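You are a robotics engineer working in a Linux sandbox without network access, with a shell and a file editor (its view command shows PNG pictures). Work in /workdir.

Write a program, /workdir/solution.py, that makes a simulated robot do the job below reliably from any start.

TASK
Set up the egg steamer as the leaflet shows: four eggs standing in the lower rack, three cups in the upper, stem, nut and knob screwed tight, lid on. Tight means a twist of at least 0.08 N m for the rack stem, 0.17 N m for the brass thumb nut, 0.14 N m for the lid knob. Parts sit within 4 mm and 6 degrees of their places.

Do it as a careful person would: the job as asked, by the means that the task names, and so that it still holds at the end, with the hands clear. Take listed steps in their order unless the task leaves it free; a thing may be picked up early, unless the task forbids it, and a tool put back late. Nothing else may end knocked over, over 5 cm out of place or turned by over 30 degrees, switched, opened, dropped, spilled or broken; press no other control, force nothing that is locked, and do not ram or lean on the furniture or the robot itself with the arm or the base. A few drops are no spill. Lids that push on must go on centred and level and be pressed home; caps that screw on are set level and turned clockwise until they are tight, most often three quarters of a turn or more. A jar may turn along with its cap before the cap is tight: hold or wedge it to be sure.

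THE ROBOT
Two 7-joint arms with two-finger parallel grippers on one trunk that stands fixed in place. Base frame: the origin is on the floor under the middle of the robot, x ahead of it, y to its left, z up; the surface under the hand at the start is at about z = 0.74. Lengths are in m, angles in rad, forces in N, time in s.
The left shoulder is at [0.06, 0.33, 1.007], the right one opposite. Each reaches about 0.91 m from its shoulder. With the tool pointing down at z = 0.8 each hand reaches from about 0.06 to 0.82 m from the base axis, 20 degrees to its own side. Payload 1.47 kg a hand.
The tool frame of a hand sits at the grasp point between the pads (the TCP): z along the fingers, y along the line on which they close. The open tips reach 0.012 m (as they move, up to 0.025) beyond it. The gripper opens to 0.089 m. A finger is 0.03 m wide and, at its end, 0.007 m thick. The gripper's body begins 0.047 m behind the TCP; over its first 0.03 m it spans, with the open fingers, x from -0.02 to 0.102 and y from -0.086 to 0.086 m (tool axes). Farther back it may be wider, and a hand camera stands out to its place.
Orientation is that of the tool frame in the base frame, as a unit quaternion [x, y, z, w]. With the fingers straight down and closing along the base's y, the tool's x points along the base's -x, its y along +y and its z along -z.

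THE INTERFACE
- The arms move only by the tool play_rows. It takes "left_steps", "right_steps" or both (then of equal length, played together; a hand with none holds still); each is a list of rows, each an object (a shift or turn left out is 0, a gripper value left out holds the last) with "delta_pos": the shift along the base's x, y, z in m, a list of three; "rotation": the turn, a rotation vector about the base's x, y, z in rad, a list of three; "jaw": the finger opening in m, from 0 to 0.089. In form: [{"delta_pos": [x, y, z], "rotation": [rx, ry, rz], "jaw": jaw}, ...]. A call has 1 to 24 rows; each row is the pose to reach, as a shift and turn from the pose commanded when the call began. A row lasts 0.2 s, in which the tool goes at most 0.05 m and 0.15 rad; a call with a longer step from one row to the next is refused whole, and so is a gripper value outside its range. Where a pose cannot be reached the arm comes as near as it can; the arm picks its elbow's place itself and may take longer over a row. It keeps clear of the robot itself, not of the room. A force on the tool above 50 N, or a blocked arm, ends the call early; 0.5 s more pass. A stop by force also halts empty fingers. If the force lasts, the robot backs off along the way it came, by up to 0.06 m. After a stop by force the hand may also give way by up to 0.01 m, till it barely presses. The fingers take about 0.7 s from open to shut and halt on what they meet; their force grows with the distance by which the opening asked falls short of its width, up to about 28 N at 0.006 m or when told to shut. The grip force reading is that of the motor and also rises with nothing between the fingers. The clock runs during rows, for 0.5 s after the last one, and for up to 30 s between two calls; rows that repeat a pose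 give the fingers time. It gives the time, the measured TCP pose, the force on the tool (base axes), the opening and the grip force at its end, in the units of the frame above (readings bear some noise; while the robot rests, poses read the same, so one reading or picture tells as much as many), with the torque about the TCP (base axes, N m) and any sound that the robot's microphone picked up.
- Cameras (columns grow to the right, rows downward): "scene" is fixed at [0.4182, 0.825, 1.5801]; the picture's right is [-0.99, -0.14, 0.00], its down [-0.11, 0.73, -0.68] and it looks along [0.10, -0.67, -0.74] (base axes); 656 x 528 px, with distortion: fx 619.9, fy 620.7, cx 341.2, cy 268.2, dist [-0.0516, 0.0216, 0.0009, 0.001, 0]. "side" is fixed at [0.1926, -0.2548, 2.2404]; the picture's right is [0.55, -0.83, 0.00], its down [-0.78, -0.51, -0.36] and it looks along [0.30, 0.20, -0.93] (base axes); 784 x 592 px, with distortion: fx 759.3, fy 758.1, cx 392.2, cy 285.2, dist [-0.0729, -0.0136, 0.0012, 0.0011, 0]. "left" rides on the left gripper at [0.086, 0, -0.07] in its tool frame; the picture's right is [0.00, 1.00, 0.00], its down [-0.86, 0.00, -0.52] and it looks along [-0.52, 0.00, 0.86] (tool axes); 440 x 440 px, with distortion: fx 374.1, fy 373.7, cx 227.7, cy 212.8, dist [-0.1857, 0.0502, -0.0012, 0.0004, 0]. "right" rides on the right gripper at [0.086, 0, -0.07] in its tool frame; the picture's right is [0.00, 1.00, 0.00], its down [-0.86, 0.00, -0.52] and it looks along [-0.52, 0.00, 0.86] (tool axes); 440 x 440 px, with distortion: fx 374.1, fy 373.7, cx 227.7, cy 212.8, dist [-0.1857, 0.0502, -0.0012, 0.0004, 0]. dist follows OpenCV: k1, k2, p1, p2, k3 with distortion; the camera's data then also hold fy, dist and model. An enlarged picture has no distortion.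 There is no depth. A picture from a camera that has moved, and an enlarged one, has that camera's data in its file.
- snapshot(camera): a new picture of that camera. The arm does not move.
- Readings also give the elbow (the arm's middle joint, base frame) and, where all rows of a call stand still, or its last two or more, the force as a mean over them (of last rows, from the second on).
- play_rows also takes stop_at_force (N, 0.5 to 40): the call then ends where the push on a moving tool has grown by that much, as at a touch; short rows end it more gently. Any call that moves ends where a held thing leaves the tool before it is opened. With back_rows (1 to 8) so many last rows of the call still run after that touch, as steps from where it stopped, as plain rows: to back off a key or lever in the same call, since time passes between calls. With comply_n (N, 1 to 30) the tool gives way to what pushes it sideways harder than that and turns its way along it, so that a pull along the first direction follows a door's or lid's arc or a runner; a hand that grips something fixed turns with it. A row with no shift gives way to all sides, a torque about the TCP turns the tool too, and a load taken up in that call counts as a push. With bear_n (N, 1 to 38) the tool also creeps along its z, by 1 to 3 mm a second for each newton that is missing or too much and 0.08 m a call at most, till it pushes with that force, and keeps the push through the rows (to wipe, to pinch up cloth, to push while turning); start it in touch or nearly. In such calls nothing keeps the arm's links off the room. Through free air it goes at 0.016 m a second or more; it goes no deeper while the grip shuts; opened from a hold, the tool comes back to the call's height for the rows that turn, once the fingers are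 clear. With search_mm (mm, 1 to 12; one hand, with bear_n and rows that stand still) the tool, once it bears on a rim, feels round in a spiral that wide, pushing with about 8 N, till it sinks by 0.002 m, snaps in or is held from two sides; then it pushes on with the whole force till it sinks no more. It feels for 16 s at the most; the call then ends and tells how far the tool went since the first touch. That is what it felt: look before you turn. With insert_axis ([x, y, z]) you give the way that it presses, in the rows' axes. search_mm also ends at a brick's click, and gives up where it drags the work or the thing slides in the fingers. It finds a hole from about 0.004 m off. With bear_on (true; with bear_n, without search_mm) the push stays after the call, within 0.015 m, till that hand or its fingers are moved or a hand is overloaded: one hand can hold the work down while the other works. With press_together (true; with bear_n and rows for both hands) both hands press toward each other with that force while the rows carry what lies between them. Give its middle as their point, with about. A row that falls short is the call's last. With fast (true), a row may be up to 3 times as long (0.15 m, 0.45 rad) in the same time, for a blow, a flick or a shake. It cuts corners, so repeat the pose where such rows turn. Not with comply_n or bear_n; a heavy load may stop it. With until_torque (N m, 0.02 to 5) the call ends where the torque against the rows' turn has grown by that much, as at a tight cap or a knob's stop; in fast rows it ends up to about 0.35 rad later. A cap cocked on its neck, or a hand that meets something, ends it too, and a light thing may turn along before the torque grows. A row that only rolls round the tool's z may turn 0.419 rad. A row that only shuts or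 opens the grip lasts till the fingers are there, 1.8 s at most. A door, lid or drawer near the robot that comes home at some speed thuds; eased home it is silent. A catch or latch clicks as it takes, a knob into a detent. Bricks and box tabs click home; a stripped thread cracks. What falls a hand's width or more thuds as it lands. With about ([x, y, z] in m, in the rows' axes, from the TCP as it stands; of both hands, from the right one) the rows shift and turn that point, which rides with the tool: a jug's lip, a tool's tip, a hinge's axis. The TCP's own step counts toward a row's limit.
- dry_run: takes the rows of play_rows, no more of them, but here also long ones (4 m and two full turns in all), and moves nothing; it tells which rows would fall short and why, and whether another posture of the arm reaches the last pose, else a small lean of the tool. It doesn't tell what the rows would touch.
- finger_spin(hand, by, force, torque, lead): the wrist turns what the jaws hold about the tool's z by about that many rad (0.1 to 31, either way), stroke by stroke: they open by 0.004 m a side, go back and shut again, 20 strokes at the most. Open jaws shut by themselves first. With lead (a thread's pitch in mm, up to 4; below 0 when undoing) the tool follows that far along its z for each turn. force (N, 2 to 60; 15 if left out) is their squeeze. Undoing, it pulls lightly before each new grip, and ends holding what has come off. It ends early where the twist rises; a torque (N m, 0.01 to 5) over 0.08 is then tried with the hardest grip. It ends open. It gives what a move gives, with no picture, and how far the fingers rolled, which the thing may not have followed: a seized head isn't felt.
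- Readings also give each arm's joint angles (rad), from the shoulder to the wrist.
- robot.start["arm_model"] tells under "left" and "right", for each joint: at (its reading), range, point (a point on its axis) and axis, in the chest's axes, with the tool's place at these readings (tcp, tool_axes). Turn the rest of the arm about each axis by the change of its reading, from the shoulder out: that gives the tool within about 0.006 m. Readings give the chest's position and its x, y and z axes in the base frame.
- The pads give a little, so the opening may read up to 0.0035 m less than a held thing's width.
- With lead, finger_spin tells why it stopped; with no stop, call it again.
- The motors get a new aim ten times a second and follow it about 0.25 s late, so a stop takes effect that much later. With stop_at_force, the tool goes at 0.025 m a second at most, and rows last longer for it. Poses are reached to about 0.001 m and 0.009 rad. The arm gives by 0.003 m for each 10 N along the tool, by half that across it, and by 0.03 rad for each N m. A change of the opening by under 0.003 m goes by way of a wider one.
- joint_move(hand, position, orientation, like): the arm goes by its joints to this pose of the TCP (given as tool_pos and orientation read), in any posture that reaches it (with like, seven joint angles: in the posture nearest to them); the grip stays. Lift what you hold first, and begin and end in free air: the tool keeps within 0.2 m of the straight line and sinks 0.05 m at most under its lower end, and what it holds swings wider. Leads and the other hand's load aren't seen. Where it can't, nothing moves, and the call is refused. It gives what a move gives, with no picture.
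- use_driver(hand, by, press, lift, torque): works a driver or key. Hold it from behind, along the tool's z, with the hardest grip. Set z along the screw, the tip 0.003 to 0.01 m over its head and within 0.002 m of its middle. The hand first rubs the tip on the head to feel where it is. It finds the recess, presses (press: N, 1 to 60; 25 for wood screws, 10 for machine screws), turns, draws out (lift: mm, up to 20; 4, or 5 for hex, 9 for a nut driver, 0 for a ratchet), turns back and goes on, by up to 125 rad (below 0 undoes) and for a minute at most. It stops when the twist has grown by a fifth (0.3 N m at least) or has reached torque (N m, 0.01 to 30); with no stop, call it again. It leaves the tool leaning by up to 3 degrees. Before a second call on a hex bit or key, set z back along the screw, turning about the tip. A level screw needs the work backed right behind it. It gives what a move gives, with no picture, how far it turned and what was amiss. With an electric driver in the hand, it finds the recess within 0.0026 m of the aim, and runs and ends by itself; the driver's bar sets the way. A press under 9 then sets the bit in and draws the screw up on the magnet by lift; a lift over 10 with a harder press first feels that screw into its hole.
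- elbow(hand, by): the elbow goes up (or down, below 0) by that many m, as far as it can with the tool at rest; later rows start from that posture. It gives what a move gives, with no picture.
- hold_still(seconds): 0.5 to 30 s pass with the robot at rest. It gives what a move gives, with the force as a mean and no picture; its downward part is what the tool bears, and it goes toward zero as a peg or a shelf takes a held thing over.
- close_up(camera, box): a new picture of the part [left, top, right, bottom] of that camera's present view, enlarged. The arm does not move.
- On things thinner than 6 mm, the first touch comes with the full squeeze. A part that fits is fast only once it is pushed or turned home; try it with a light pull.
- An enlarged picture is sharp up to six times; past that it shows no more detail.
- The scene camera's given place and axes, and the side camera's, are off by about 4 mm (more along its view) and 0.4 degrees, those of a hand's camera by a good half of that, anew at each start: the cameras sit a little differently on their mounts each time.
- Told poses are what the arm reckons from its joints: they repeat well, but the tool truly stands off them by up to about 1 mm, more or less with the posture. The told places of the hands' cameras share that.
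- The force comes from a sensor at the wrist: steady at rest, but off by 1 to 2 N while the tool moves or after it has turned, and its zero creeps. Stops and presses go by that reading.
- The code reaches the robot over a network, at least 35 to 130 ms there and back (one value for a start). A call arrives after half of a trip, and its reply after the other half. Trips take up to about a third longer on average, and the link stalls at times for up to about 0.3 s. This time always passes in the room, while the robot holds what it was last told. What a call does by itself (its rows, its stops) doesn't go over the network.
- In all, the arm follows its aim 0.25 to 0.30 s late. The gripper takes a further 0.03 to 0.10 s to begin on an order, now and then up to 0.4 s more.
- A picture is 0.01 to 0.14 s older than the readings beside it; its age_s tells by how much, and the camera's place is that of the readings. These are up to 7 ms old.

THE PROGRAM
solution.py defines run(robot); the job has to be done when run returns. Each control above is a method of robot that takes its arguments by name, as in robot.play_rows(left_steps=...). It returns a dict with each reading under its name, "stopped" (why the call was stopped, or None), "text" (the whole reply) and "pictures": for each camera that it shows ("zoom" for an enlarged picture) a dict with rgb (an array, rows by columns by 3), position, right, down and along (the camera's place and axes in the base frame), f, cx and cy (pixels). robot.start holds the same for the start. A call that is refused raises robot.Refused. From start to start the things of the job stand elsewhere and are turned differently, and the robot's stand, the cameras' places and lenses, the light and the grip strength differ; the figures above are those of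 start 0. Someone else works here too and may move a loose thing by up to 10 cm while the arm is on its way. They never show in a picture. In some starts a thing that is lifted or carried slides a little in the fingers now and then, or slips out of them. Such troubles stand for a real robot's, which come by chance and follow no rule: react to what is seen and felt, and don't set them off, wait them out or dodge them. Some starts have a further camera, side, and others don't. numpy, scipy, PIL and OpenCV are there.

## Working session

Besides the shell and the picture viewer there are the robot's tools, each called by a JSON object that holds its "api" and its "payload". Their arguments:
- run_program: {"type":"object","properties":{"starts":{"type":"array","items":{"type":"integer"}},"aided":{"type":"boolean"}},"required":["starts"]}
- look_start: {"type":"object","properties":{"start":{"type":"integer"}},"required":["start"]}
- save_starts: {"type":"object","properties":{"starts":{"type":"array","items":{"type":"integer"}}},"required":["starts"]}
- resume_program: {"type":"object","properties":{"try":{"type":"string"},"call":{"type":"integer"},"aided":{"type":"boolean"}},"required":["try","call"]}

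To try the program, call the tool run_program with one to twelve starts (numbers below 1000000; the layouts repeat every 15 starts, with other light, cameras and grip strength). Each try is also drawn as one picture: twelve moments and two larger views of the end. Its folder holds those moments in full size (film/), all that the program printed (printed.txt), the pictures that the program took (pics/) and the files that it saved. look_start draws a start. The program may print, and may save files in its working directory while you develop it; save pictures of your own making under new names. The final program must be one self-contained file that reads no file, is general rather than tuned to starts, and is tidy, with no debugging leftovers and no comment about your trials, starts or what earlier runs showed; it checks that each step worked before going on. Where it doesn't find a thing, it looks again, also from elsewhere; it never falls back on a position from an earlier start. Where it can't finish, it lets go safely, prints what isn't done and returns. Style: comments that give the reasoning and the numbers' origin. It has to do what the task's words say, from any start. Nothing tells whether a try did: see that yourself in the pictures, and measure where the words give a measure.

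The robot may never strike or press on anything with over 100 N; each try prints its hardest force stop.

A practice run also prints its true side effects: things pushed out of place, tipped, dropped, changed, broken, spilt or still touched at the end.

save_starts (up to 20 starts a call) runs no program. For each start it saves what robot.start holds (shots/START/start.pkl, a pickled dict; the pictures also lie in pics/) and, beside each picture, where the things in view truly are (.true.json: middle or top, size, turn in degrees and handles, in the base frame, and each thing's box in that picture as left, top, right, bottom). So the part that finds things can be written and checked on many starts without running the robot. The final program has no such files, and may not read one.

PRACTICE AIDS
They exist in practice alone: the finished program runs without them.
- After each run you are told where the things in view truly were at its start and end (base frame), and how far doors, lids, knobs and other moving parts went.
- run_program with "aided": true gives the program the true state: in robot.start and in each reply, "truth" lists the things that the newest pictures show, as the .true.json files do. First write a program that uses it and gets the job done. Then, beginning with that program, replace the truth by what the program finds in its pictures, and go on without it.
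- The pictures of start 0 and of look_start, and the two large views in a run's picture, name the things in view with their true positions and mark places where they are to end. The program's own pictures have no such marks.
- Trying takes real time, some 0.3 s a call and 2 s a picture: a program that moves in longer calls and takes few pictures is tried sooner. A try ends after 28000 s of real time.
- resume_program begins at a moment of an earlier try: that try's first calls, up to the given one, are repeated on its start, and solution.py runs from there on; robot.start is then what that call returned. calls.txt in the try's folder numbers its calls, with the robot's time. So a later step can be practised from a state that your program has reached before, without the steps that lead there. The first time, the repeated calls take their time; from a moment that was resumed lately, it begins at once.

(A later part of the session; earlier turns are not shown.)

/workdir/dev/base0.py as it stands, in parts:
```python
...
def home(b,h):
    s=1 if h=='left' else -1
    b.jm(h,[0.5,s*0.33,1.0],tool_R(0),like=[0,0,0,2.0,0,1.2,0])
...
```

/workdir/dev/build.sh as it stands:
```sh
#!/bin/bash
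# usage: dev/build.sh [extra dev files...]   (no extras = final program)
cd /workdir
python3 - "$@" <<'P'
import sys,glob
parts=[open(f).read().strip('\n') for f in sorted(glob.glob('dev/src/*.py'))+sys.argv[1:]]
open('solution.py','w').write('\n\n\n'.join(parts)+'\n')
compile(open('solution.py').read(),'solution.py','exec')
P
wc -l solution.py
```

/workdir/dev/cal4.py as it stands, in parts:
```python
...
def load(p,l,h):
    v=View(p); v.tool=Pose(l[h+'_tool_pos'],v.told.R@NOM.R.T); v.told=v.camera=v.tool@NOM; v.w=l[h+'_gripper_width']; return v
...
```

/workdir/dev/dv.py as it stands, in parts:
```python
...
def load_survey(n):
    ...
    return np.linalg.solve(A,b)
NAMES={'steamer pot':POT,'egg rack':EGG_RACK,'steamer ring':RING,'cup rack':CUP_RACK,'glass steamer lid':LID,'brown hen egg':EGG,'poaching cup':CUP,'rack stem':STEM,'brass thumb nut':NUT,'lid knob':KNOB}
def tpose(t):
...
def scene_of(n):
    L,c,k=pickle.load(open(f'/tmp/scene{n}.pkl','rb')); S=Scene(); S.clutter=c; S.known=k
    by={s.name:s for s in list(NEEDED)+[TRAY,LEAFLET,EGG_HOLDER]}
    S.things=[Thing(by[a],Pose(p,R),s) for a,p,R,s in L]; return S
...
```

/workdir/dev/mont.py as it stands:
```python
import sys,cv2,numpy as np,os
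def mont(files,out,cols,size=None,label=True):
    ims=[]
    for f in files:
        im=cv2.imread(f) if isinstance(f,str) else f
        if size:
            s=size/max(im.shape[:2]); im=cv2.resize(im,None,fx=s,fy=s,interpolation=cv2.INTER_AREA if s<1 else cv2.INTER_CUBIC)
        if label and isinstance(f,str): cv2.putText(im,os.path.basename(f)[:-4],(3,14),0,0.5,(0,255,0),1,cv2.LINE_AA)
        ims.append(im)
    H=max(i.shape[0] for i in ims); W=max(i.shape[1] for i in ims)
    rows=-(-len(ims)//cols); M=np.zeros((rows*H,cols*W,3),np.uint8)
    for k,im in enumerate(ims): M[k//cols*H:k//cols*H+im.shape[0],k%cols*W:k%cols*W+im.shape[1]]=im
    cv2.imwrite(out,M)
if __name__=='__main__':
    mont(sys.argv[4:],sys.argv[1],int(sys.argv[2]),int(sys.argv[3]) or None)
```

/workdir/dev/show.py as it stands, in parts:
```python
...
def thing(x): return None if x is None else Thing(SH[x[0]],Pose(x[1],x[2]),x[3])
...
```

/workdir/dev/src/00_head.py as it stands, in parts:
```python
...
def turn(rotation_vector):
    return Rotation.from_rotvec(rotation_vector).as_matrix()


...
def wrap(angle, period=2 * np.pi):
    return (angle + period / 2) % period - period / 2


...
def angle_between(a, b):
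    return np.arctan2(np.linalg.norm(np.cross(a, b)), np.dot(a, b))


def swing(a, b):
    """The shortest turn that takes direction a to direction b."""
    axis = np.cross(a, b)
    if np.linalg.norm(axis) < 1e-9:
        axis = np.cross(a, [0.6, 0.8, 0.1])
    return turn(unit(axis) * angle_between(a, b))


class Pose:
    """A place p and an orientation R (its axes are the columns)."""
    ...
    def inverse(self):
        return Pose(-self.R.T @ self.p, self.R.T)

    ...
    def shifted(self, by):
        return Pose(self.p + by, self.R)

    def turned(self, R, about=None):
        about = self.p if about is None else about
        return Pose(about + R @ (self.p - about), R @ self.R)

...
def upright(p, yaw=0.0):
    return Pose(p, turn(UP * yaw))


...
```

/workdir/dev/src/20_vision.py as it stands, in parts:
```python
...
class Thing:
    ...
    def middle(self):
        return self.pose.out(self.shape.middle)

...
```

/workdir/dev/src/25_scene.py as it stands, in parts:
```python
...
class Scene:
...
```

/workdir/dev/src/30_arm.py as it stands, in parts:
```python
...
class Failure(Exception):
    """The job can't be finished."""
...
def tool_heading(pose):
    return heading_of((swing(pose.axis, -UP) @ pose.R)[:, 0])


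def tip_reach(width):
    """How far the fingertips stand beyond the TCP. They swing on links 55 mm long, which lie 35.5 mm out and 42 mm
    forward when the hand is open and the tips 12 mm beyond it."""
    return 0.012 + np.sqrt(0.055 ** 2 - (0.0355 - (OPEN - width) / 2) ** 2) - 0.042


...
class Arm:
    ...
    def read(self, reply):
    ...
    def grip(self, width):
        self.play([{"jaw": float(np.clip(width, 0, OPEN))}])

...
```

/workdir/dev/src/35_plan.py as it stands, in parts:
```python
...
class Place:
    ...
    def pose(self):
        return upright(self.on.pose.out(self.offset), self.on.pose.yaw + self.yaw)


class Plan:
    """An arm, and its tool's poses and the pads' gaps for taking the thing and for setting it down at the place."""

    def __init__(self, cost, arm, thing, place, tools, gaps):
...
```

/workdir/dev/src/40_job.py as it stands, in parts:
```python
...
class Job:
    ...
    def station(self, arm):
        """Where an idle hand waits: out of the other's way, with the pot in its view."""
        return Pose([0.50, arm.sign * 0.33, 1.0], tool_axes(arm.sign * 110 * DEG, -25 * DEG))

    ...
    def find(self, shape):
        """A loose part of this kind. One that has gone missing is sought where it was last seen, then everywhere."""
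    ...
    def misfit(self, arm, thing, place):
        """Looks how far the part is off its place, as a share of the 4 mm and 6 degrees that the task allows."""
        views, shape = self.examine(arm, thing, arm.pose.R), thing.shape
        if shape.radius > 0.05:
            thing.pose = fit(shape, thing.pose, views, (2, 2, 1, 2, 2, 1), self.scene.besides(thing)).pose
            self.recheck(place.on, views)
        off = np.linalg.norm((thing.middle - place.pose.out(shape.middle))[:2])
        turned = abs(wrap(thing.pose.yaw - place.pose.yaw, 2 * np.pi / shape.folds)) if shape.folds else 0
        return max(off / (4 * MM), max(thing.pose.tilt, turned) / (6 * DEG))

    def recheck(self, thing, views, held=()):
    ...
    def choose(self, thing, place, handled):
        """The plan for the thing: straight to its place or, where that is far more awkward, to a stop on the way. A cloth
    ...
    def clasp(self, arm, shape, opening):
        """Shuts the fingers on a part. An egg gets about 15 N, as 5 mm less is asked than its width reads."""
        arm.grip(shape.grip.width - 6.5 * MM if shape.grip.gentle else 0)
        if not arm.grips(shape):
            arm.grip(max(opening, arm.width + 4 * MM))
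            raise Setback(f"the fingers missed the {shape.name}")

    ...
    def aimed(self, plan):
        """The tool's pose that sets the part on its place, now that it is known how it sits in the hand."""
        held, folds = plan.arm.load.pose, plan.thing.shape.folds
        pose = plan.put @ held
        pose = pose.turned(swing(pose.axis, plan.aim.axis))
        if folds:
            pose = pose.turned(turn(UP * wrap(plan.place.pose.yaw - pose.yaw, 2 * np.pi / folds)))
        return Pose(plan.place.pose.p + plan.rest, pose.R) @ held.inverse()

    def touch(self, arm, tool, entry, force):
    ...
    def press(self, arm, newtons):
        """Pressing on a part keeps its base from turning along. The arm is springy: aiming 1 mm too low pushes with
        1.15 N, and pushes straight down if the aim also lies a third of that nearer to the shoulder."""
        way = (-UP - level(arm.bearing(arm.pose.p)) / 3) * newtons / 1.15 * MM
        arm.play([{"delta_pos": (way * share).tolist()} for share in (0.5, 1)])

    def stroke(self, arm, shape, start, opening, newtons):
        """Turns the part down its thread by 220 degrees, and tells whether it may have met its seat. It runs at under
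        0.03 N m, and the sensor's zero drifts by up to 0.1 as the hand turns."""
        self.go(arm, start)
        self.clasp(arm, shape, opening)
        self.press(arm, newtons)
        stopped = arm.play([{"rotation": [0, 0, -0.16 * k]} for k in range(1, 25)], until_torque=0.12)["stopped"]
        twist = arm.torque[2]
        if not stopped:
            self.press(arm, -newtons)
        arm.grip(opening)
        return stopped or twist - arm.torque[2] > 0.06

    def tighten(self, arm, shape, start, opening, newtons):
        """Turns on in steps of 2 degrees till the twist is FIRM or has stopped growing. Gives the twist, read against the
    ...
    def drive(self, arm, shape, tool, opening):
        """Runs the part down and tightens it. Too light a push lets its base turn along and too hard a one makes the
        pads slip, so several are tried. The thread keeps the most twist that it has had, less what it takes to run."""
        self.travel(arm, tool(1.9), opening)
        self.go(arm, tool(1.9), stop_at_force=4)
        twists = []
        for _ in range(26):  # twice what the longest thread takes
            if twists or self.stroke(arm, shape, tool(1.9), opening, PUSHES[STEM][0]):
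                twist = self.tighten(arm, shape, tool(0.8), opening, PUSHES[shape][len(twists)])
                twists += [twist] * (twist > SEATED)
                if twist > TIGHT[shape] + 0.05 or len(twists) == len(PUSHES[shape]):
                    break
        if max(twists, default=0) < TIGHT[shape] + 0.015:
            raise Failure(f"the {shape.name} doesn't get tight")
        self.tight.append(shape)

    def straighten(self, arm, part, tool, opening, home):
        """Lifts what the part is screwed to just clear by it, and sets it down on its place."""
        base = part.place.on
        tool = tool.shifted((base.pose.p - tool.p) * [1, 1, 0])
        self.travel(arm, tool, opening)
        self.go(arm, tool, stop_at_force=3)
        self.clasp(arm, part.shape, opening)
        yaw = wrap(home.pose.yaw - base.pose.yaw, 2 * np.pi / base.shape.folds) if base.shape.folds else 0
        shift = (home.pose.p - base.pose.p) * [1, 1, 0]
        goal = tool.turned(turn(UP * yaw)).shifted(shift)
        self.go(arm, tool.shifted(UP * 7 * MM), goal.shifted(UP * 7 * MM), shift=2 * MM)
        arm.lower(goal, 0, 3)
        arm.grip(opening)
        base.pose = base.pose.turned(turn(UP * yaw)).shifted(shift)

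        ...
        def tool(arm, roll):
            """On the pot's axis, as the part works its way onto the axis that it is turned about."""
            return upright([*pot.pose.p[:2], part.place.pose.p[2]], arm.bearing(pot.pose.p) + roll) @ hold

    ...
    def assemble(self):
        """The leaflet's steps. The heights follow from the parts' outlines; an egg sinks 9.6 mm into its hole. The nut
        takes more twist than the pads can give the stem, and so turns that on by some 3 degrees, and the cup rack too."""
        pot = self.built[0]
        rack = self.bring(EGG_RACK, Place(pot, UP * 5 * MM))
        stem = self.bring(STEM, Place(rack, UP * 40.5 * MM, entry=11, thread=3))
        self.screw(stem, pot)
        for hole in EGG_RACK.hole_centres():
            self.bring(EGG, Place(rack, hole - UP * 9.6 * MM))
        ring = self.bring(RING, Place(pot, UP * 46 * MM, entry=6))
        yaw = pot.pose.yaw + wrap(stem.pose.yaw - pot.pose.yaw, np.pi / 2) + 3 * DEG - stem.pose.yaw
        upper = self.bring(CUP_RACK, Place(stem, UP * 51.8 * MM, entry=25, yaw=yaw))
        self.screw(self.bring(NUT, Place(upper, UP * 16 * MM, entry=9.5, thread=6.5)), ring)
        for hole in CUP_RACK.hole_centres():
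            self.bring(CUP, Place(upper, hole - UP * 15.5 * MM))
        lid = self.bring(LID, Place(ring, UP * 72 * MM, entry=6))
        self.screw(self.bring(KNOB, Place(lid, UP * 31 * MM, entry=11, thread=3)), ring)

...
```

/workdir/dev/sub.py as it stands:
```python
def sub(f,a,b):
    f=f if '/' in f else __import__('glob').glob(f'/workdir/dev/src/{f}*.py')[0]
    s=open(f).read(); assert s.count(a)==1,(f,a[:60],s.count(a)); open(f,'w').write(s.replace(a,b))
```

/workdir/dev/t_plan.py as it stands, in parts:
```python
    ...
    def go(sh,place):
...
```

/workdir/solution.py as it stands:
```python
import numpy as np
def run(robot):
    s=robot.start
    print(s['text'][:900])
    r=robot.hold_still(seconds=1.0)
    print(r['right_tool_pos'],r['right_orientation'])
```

```bash
cd /workdir && python3 - <<'E'
import sys; sys.path.insert(0,'dev')
from sub import sub
sub('35','''self.on.pose.yaw + self.yaw)
''','''self.on.pose.yaw + self.yaw)

    def skew(self, shape, pose):
        """By how much a part with this pose is turned against the place. Only a rack's holes show that."""
        return wrap(pose.yaw - self.pose.yaw, 2 * np.pi / shape.folds) if shape.folds else 0.0
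''')
sub('40','''        turned = abs(wrap(thing.pose.yaw - place.pose.yaw, 2 * np.pi / shape.folds)) if shape.folds else 0
        return max(off / (4 * MM), max(thing.pose.tilt, turned) / (6 * DEG))
''','''        return max(off / (4 * MM), max(thing.pose.tilt, abs(place.skew(shape, thing.pose))) / (6 * DEG))
''')
sub('40','''        held, folds = plan.arm.load.pose, plan.thing.shape.folds
        pose = plan.put @ held
        pose = pose.turned(swing(pose.axis, plan.aim.axis))
        if folds:
            pose = pose.turned(turn(UP * wrap(plan.place.pose.yaw - pose.yaw, 2 * np.pi / folds)))
        return Pose(plan.place.pose.p + plan.rest, pose.R) @ held.inverse()
''','''        held = plan.arm.load.pose
        pose = plan.put @ held
        pose = pose.turned(swing(pose.axis, plan.aim.axis))
        pose = pose.turned(turn(-UP * plan.place.skew(plan.thing.shape, pose)))
        return Pose(plan.place.pose.p + plan.rest, pose.R) @ held.inverse()
''')
sub('40','''        yaw = wrap(home.pose.yaw - base.pose.yaw, 2 * np.pi / base.shape.folds) if base.shape.folds else 0
        shift = (home.pose.p - base.pose.p) * [1, 1, 0]
        goal = tool.turned(turn(UP * yaw)).shifted(shift)
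''','''        back, shift = turn(-UP * home.skew(base.shape, base.pose)), (home.pose.p - base.pose.p) * [1, 1, 0]
        goal = tool.turned(back).shifted(shift)
''')
sub('40','base.pose = base.pose.turned(turn(UP * yaw)).shifted(shift)','base.pose = base.pose.turned(back).shifted(shift)')
sub('40','''        yaw = pot.pose.yaw + wrap(stem.pose.yaw - pot.pose.yaw, np.pi / 2) + 3 * DEG - stem.pose.yaw
''','''        yaw = pot.pose.yaw - stem.pose.yaw + rack.place.skew(EGG_RACK, rack.pose) + 3 * DEG
''')
sub('40','''    def stroke(self, arm, shape, start, opening, newtons):
        """Turns the part down its thread by 220 degrees, and tells whether it may have met its seat. It runs at under
        0.03 N m, and the sensor's zero drifts by up to 0.1 as the hand turns."""
        self.go(arm, start)
        self.clasp(arm, shape, opening)
        self.press(arm, newtons)
''','''    def stroke(self, arm, shape, start, opening, newtons=7):
        """Turns the part down its thread by 220 degrees, and tells whether it may have met its seat. The sensor's zero
        drifts by up to 0.1 N m as the hand turns, so the stop is set above that."""
        self.go(arm, start)
        self.clasp(arm, shape, opening)
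        self.press(arm, newtons)
''')
sub('40','twist - arm.torque[2] > 0.06','twist - arm.torque[2] > SEATED')
sub('40','''        twists = []
        for _ in range(26):  # twice what the longest thread takes
            if twists or self.stroke(arm, shape, tool(1.9), opening, PUSHES[STEM][0]):
                twist = self.tighten(arm, shape, tool(0.8), opening, PUSHES[shape][len(twists)])
                twists += [twist] * (twist > SEATED)
                if twist > TIGHT[shape] + 0.05 or len(twists) == len(PUSHES[shape]):
                    break
        if max(twists, default=0) < TIGHT[shape] + 0.015:
            raise Failure(f"the {shape.name} doesn't get tight")
        self.tight.append(shape)
''','''        pushes, tries, most = PUSHES[shape], 0, 0.0
        for _ in range(24):  # twice what the longest thread takes
            if self.stroke(arm, shape, tool(1.9), opening):
                twist = self.tighten(arm, shape, tool(0.8), opening, pushes[tries % len(pushes)])
                tries, most = tries + int(twist > SEATED), max(most, twist)
                if most > TIGHT[shape] + (0.05 if tries < len(pushes) else 0.015):
                    return self.tight.append(shape)
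        raise Failure(f"the {shape.name} doesn't get tight")
''')
sub('40','''        """Where an idle hand waits: out of the other's way, with the pot in its view."""''','''        """Where an idle hand waits, out of the other's way."""''')
E
cat dev/t_plan.py | head -60; cat dev/det.sh; cat dev/t_det.py | head -50
```

```text
exec(open('/workdir/dev/dv.py').read())
def show(p):
    if p is None: return 'none'
    f=lambda t:f"h{np.degrees(tool_heading(t)):.0f} l{np.degrees(angle_between(t.axis,-UP)):.0f}"
    g=p.held.out([0,0,p.thing.shape.grip.height])
    return f"{p.arm.side[0]} c{p.cost:.1f} {f(p.take)} > {f(p.put)} off{g[0]*1e3:.0f} d{(tip_reach(p.thing.shape.grip.width)-g[2])*1e3:.1f} gaps{(p.take_opening-p.thing.shape.grip.width)*500:.0f},{(p.put_opening-p.thing.shape.grip.width)*500:.0f} t{np.degrees(p.aim.tilt):.0f}"
for n in map(int,sys.argv[1:]):
    arms,V,T=load_survey(n); S=scene_of(n); A=list(arms.values()); pot=S.all(POT)[0]; yaw=wrap(pot.pose.yaw,np.pi); done=[]; out=[]
    def go(sh,place):
        L=[t for t in S.all(sh) if t not in done]
        if not L: out.append('no '+sh.name); return
        t=min(L,key=lambda t:t.pose.tilt); t0=time.time(); rel=S.relief([t]); p=plan_move(A,t,place,rel,True)
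        if p is None or p.cost>4 or n==16:
            s=f"{sh.name} {t.middle[:2]} tilt{np.degrees(t.pose.tilt):.0f}: {show(p)}"
            if p is None or p.cost>7:
                q=plan_move(A,t,Place(Thing(sh,upright([0.42,0.12*np.sign(t.middle[1]),0.74])),[0,0,0]),rel,False); s+=' | relay '+show(q)
            out.append(s+f" {time.time()-t0:.1f}s")
        t.pose=place.pose; done.append(t); return t
    r=go(EGG_RACK,Place(pot,[0,0,.005],yaw=yaw)); s=go(STEM,Place(r,[0,0,.0405])) or Thing(STEM,upright(r.pose.p+UP*.0405))
    for h in EGG_RACK.hole_centres(): go(EGG,Place(r,h-UP*0.0096))
    g=go(RING,Place(pot,[0,0,.046])); c=go(CUP_RACK,Place(s,[0,0,.0518],yaw=yaw)); go(NUT,Place(c,[0,0,.016]))
    for h in CUP_RACK.hole_centres(): go(CUP,Place(c,h-UP*0.0155))
    l=go(LID,Place(g,[0,0,.072])); go(KNOB,Place(l,[0,0,.031]))
    print(n,'\n   '.join(out),flush=True)
cd /workdir; (OMP_NUM_THREADS=1 python3 dev/t_det.py 16 17 18 19 20 21 22 23 > /tmp/o1 &  OMP_NUM_THREADS=1 python3 dev/t_det.py 24 25 26 27 28 29 30 >/tmp/o2; wait); sed 's/ yaw0 tilt 0\/0//g' /tmp/o1 /tmp/o2 | grep -v ' min '
exec(open('/workdir/dev/dv.py').read())
def check(n,verbose=False):
    arms,V,T=load_survey(n); S=Scene(); t0=time.time(); found=S.survey(V); dt=time.time()-t0
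    out=[];errs=[]
    for t in T:
        if t['name'] not in NAMES: continue
        sh=NAMES[t['name']]; c=np.array(t['centre']); L=[x for x in S.all(sh) if np.linalg.norm(x.middle-c)<0.015]
        if not L: out.append(f"MISS {sh.name} {c}"); continue
        x=L[0]; e=(x.middle-c)*1e3; dy=np.degrees(wrap(x.pose.yaw-tpose(t).yaw,2*np.pi/sh.folds)) if sh.folds else 0; x.ok=True
        errs.append((sh.name,x.score,*e,dy))
        if np.abs(e).max()>2.5 or abs(dy)>2 or abs(np.degrees(x.pose.tilt)-t['tilt'])>2 or t['tilt']>5 or x.score<0.45: out.append(f"{sh.name} s{x.score:.2f} e{e.round(1)} yaw{dy:.0f} tilt {np.degrees(x.pose.tilt):.0f}/{t['tilt']}")
    out+=[f"FALSE {x.shape.name} {x.middle} {x.score:.2f}" for x in S.things if x.shape in NEEDED and not hasattr(x,'ok')]
    rej=[x for x in found if not S.taken(x.shape,x.middle[None],S.things)[0] and x not in S.things and x.shape in NEEDED]; w=max(rej,key=lambda x:x.score)
    print(n,f'{dt:.0f}s',[len(S.all(k)) for k in (TRAY,LEAFLET,EGG_HOLDER)],f'| rej {w.shape.name} {w.score:.2f} |','; '.join(out),flush=True)
    return S,V,errs
if __name__=='__main__':
    E=[]
    for n in map(int,sys.argv[1:]):
        S,V,e=check(n); E+=e; pickle.dump(([(x.shape.name,x.pose.p,x.pose.R,x.score) for x in S.things],S.clutter,S.known),open(f'/tmp/scene{n}.pkl','wb'))
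    for k in sorted({e[0] for e in E}):
        a=np.array([e[1:] for e in E if e[0]==k]); print(k,'min',a[:,0].min().round(2),a.mean(0),a.std(0)[1:])
```

```bash
cd /workdir && ls /tmp/scene*.pkl | wc -l; sed -i 's/Place(pot,\[0,0,.005\],yaw=yaw)/Place(pot,[0,0,.005],yaw=yaw-pot.pose.yaw)/; s/Place(s,\[0,0,.0518\],yaw=yaw)/Place(s,[0,0,.0518],yaw=yaw-s.pose.yaw)/; s/if p is None or p.cost>4 or n==16:/if p is None or p.cost>6 or sh is LID:/' dev/t_plan.py; (OMP_NUM_THREADS=1 python3 dev/t_plan.py 16 17 18 19 20 21 22 23 > /tmp/o1 2>&1 & OMP_NUM_THREADS=1 python3 dev/t_plan.py 24 25 26 27 28 29 30 > /tmp/o2 2>&1; wait); cat /tmp/o1 /tmp/o2 | sed 's/ [0-9.]*s$//; s/ gaps10,10//g; s/ t0//g; s/ tilt0//' | cut -c1-150
```

```text
15
16 cup [0.71 0.33]: l c6.4 h0 l15 > h-15 l15 off0 d1.0
   lid [ 0.58 -0.41]: r c0.1 h-15 l0 > h30 l0 off0 d5.5
   knob [ 0.92 -0.45]: none | relay none
17 cup [0.93 0.26]: none | relay none
   lid [ 0.58 -0.36]: r c0.1 h0 l0 > h30 l0 off0 d5.5
18 egg [0.45 0.22]: l c7.0 h-75 l7 > h-29 l7 off0 d6.0 gaps10,3 | relay l c0.0 h-15 l0 > h-30 l0 off0 d13.0
   nut [ 0.89 -0.28]: r c10.0 h30 l37 > h61 l38 off-9 d2.0 | relay r c10.6 h30 l37 > h120 l37 off-9 d2.0
   cup [0.91 0.28]: l c11.7 h0 l37 > h-119 l37 off-9 d1.0 | relay l c7.0 h-15 l37 > h-120 l38 off0 d10.0
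   lid [ 0.58 -0.36]: r c0.0 h0 l0 > h31 l0 off0 d5.5
19 egg [0.5  0.18] tilt33: r c8.3 h121 l33 > h-45 l0 off-0 d6.0 | relay l c3.6 h-44 l3 > h-30 l30 off-0 d8.5
   nut [ 0.86 -0.46]: r c7.0 h-15 l30 > h-0 l30 off-9 d5.0
   lid [ 0.58 -0.36]: r c0.9 h0 l0 > h30 l0 off0 d5.5
20 nut [ 0.91 -0.36]: none | relay none
   cup [0.71 0.33]: l c7.2 h0 l15 > h-15 l15 off0 d1.0 gaps10,6 | relay l c0.0 h0 l0 > h-30 l0 off0 d10.0
   lid [ 0.58 -0.41]: r c0.5 h-15 l0 > h30 l0 off0 d5.5
21 nut [ 0.84 -0.58]: r c10.6 h-30 l30 > h59 l30 off-9 d5.0 gaps6,10 | relay r c11.3 h-30 l30 > h-45 l30 off-9 d5.0 gaps6,10
   cup [0.78 0.27]: l c7.7 h0 l15 > h-106 l15 off0 d1.0 gaps10,6 | relay l c1.6 h0 l7 > h-90 l7 off-0 d10.0
   lid [ 0.57 -0.4 ]: r c0.0 h-15 l0 > h29 l0 off0 d5.5
22 nut [ 0.88 -0.33]: r c7.6 h0 l30 > h9 l30 off-9 d5.0 | relay r c8.0 h0 l30 > h105 l30 off-9 d5.0
   cup [0.85 0.4 ]: l c7.1 h0 l22 > h-66 l22 off-5 d1.0 | relay l c4.3 h0 l22 > h-90 l22 off0 d10.0
   lid [ 0.58 -0.31]: r c1.1 h0 l0 > h39 l0 off0 d5.5
   knob [ 0.93 -0.39]: none | relay none
23 egg [0.42 0.25] tilt15: l c6.3 h-87 l7 > h-29 l7 off0 d6.0 gaps10,3
   nut [ 0.89 -0.31]: r c7.9 h0 l30 > h60 l30 off-5 d2.0 | relay r c9.0 h0 l30 > h90 l30 off-9 d3.5
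   cup [0.93 0.35]: none | relay none
   lid [ 0.58 -0.31]: r c2.4 h0 l7 > h30 l8 off-0 d4.0
24 stem [ 0.57 -0.02]: none | relay none
   egg [0.4  0.24]: l c8.2 h-120 l8 > h-30 l8 off-0 d6.0 gaps10,3 | relay l c0.2 h-15 l0 > h-30 l0 off0 d13.0
   nut [ 0.87 -0.46]: r c7.3 h-15 l30 > h-0 l30 off-9 d5.0 | relay r c8.0 h-15 l30 > h-45 l30 off-9 d5.0
   cup [0.9  0.31]: l c12.2 h-15 l37 > h-120 l38 off-9 d1.0 | relay l c6.8 h-15 l37 > h-120 l38 off-0 d10.0
   lid [ 0.58 -0.36]: r c0.9 h0 l0 > h30 l0 off0 d5.5
25 nut [ 0.82 -0.5 ]: r c6.1 h-30 l22 > h28 l22 off-5 d3.5 gaps6,10
   cup [0.85 0.48]: l c9.2 h15 l22 > h-107 l22 off-5 d1.0 gaps10,6 | relay l c4.8 h0 l22 > h-90 l22 off-0 d10.0
   lid [ 0.58 -0.35]: r c1.7 h0 l7 > h28 l7 off-0 d4.0
   knob [ 0.83 -0.44] tilt64: none | relay none
26 egg [0.41 0.22] tilt70: none | relay l c5.7 h1 l32 > h59 l38 off-0 d13.0
   cup [0.93 0.37]: none | relay none
   lid [ 0.58 -0.31]: r c2.1 h0 l7 > h32 l7 off-0 d4.0
   knob [ 0.9  -0.37]: r c6.3 h15 l37 > h62 l38 off-0 d11.0
27 egg [0.56 0.24] tilt57: none | relay l c8.2 h-63 l12 > h-6 l30 off-0 d6.0 t15
   cup [0.92 0.35]: none | relay none
   lid [ 0.58 -0.31]: r c2.4 h0 l7 > h30 l8 off-0 d4.0
28 cup [0.92 0.37]: none | relay none
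   lid [ 0.58 -0.31]: r c2.2 h0 l7 > h28 l7 off0 d4.0
29 lid [ 0.58 -0.36]: r c0.9 h0 l0 > h31 l0 off0 d5.5
30 egg [0.43 0.24]: l c6.4 h45 l7 > h-30 l7 off0 d6.0 gaps10,3
   cup [0.88 0.32]: l c8.7 h0 l30 > h-60 l30 off-9 d2.0 | relay l c5.4 h0 l30 > h-105 l30 off0 d10.0
   lid [ 0.58 -0.31]: r c2.4 h0 l7 > h30 l7 off-0 d4.0
```

```bash
cd /workdir && cat > dev/t_plan.py <<'E'
exec(open('/workdir/dev/dv.py').read())
def show(p):
    f=lambda t:f"h{np.degrees(tool_heading(t)):.0f} l{np.degrees(angle_between(t.axis,-UP)):.0f}"
    g=p.held.out([0,0,p.thing.shape.grip.height])
    return f"{p.arm.side[0]} c{p.cost:.1f} {f(p.take)}>{f(p.put)} o{g[0]*1e3:.0f} d{(tip_reach(p.thing.shape.grip.width)-g[2])*1e3:.1f} g{(p.take_opening-p.thing.shape.grip.width)*500:.0f},{(p.put_opening-p.thing.shape.grip.width)*500:.0f}".replace(' g10,10','').replace('o-0','o0').replace(' o0','')+(f" t{np.degrees(p.aim.tilt):.0f}" if p.aim.tilt>0.02 else '')
_rel=Scene.relief
def _r(s,w=(),c=1.0,**k):
    s.cl=k.get('clutter',c); return _rel(s,w,s.cl)
Scene.relief=_r
for n in map(int,sys.argv[1:]):
    arms,V,T=load_survey(n); J=object.__new__(Job); J.scene=S=scene_of(n); J.arms=list(arms.values()); J.lost={}
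    pot=S.all(POT)[0]; pot.pose=upright(pot.pose.p,wrap(pot.pose.yaw,np.pi)); J.built=[pot]; out=[]
    def bring(sh,place):
        t=J.find(sh); s=f"{sh.name} {t.middle[:2]}"+(f" tilt{np.degrees(t.pose.tilt):.0f}" if t.pose.tilt>.1 else '')+':'; worst=0
        for k in range(4):
            try: p=J.choose(t,place,k>0)
            except Setback: s+=' NONE'; worst=99; break
            s+=' '+show(p)+(f' cl{S.cl}' if S.cl<1 else '')+' |'; t.pose=p.aim; worst=max(worst,p.cost+9*(S.cl<1))
            if p.place is place: break
        if worst>6: out.append(s)
        t.pose=place.pose; t.place=place; J.built.append(t); return t
    J.bring=bring; J.screw=lambda *a:None
    if n==24:
        S.all(STEM)[0].pose=upright(np.array([t for t in T if t['name']=='rack stem'][0]['centre'])-STEM.middle)
    J.assemble(); print(n,'\n   '.join(out),flush=True)
E
(OMP_NUM_THREADS=1 python3 dev/t_plan.py 16 17 18 19 20 21 22 23 > /tmp/o1 2>&1 & OMP_NUM_THREADS=1 python3 dev/t_plan.py 24 25 26 27 28 29 30 > /tmp/o2 2>&1; wait); cat /tmp/o1 /tmp/o2 | cut -c1-170
```

```text
16 knob [ 0.92 -0.45]: r c11.5 h0 l45>h-60 l45 d6.0 | r c0.2 h53 l0>h24 l0 d11.0 |
17 cup [0.93 0.26]: l c14.0 h-15 l52>h60 l52 d4.0 g6,10 | l c0.7 h-52 l0>h-50 l0 d4.0 |
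18 nut [ 0.89 -0.28]: r c10.0 h30 l37>h64 l38 o-9 d2.0 |
   cup [0.91 0.28]: l c7.0 h-15 l37>h45 l37 d10.0 | l c0.8 h-64 l0>h-60 l0 d4.0 |
19 nut [ 0.86 -0.46]: r c7.0 h-15 l30>h3 l30 o-9 d5.0 |
20 nut [ 0.91 -0.36]: r c12.0 h15 l45>h105 l45 o-9 d3.5 | r c0.1 h65 l0>h23 l0 d6.5 |
21 nut [ 0.84 -0.58]: r c10.6 h-30 l30>h-13 l30 o-9 d5.0 g6,10 |
22 nut [ 0.88 -0.33]: r c7.5 h0 l30>h57 l30 o-9 d5.0 |
   cup [0.85 0.4 ]: l c7.6 h0 l22>h-123 l23 o-5 d1.0 |
   knob [ 0.93 -0.39]: r c11.7 h-15 l45>h-60 l45 d4.0 | l c0.3 h-37 l0>h-28 l0 d11.0 |
23 egg [0.42 0.25] tilt15: l c1.1 h-87 l15>h-14 l0 d13.0 | l c6.1 h-12 l7>h-26 l7 d6.0 g10,3 |
   nut [ 0.89 -0.31]: r c7.9 h0 l30>h63 l30 o-5 d2.0 |
   cup [0.93 0.35]: l c10.7 h15 l45>h60 l45 d3.0 | l c1.3 h-49 l0>h-120 l0 d4.0 |
24 egg [0.4  0.24]: l c0.2 h-15 l0>h-15 l0 d13.0 | l c7.5 h-15 l7>h-30 l8 d6.0 g10,3 |
   nut [ 0.87 -0.46]: r c7.3 h-15 l30>h3 l30 o-9 d5.0 |
   cup [0.9  0.31]: l c6.7 h-15 l37>h45 l37 d10.0 | r c1.1 h41 l0>h59 l0 d4.0 |
25 nut [ 0.82 -0.5 ]: r c6.1 h-30 l22>h31 l22 o-5 d3.5 g6,10 |
   knob [ 0.83 -0.44] tilt64: r c12.6 h-1 l19>h-61 l53 d11.0 t30 | r c2.1 h-61 l22>h27 l8 d11.0 |
26 egg [0.41 0.22] tilt70: l c6.9 h1 l25>h74 l45 o-5 d11.0 | l c6.2 h-9 l7>h-37 l7 d6.0 g10,3 |
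   cup [0.93 0.37]: l c11.1 h0 l45>h60 l45 d4.0 | l c1.2 h-49 l0>h-119 l0 d4.0 |
   knob [ 0.9  -0.37]: r c6.3 h15 l37>h62 l38 d11.0 |
27 egg [0.56 0.24] tilt57: l c7.4 h117 l12>h69 l45 d6.0 | l c6.2 h-17 l7>h-32 l7 d6.0 g10,3 |
   cup [0.92 0.35]: l c8.9 h-15 l45>h60 l45 d10.0 | l c1.2 h-49 l0>h-106 l0 d4.0 |
28 cup [0.92 0.37]: l c9.5 h-15 l45>h60 l45 d4.0 | l c1.2 h-49 l0>h57 l0 d4.0 |
29 
30 egg [0.43 0.24]: l c0.0 h-15 l0>h-15 l0 d13.0 | l c6.1 h-15 l7>h-30 l7 d6.0 g10,3 |
   cup [0.88 0.32]: l c8.7 h0 l30>h-57 l30 o-9 d2.0 |
```

```bash
cd /workdir && dev/build.sh dev/hooks.py && rm -rf dev/snap/src_022 && cp -r dev/src dev/snap/src_022
```

```text
1792 solution.py
```

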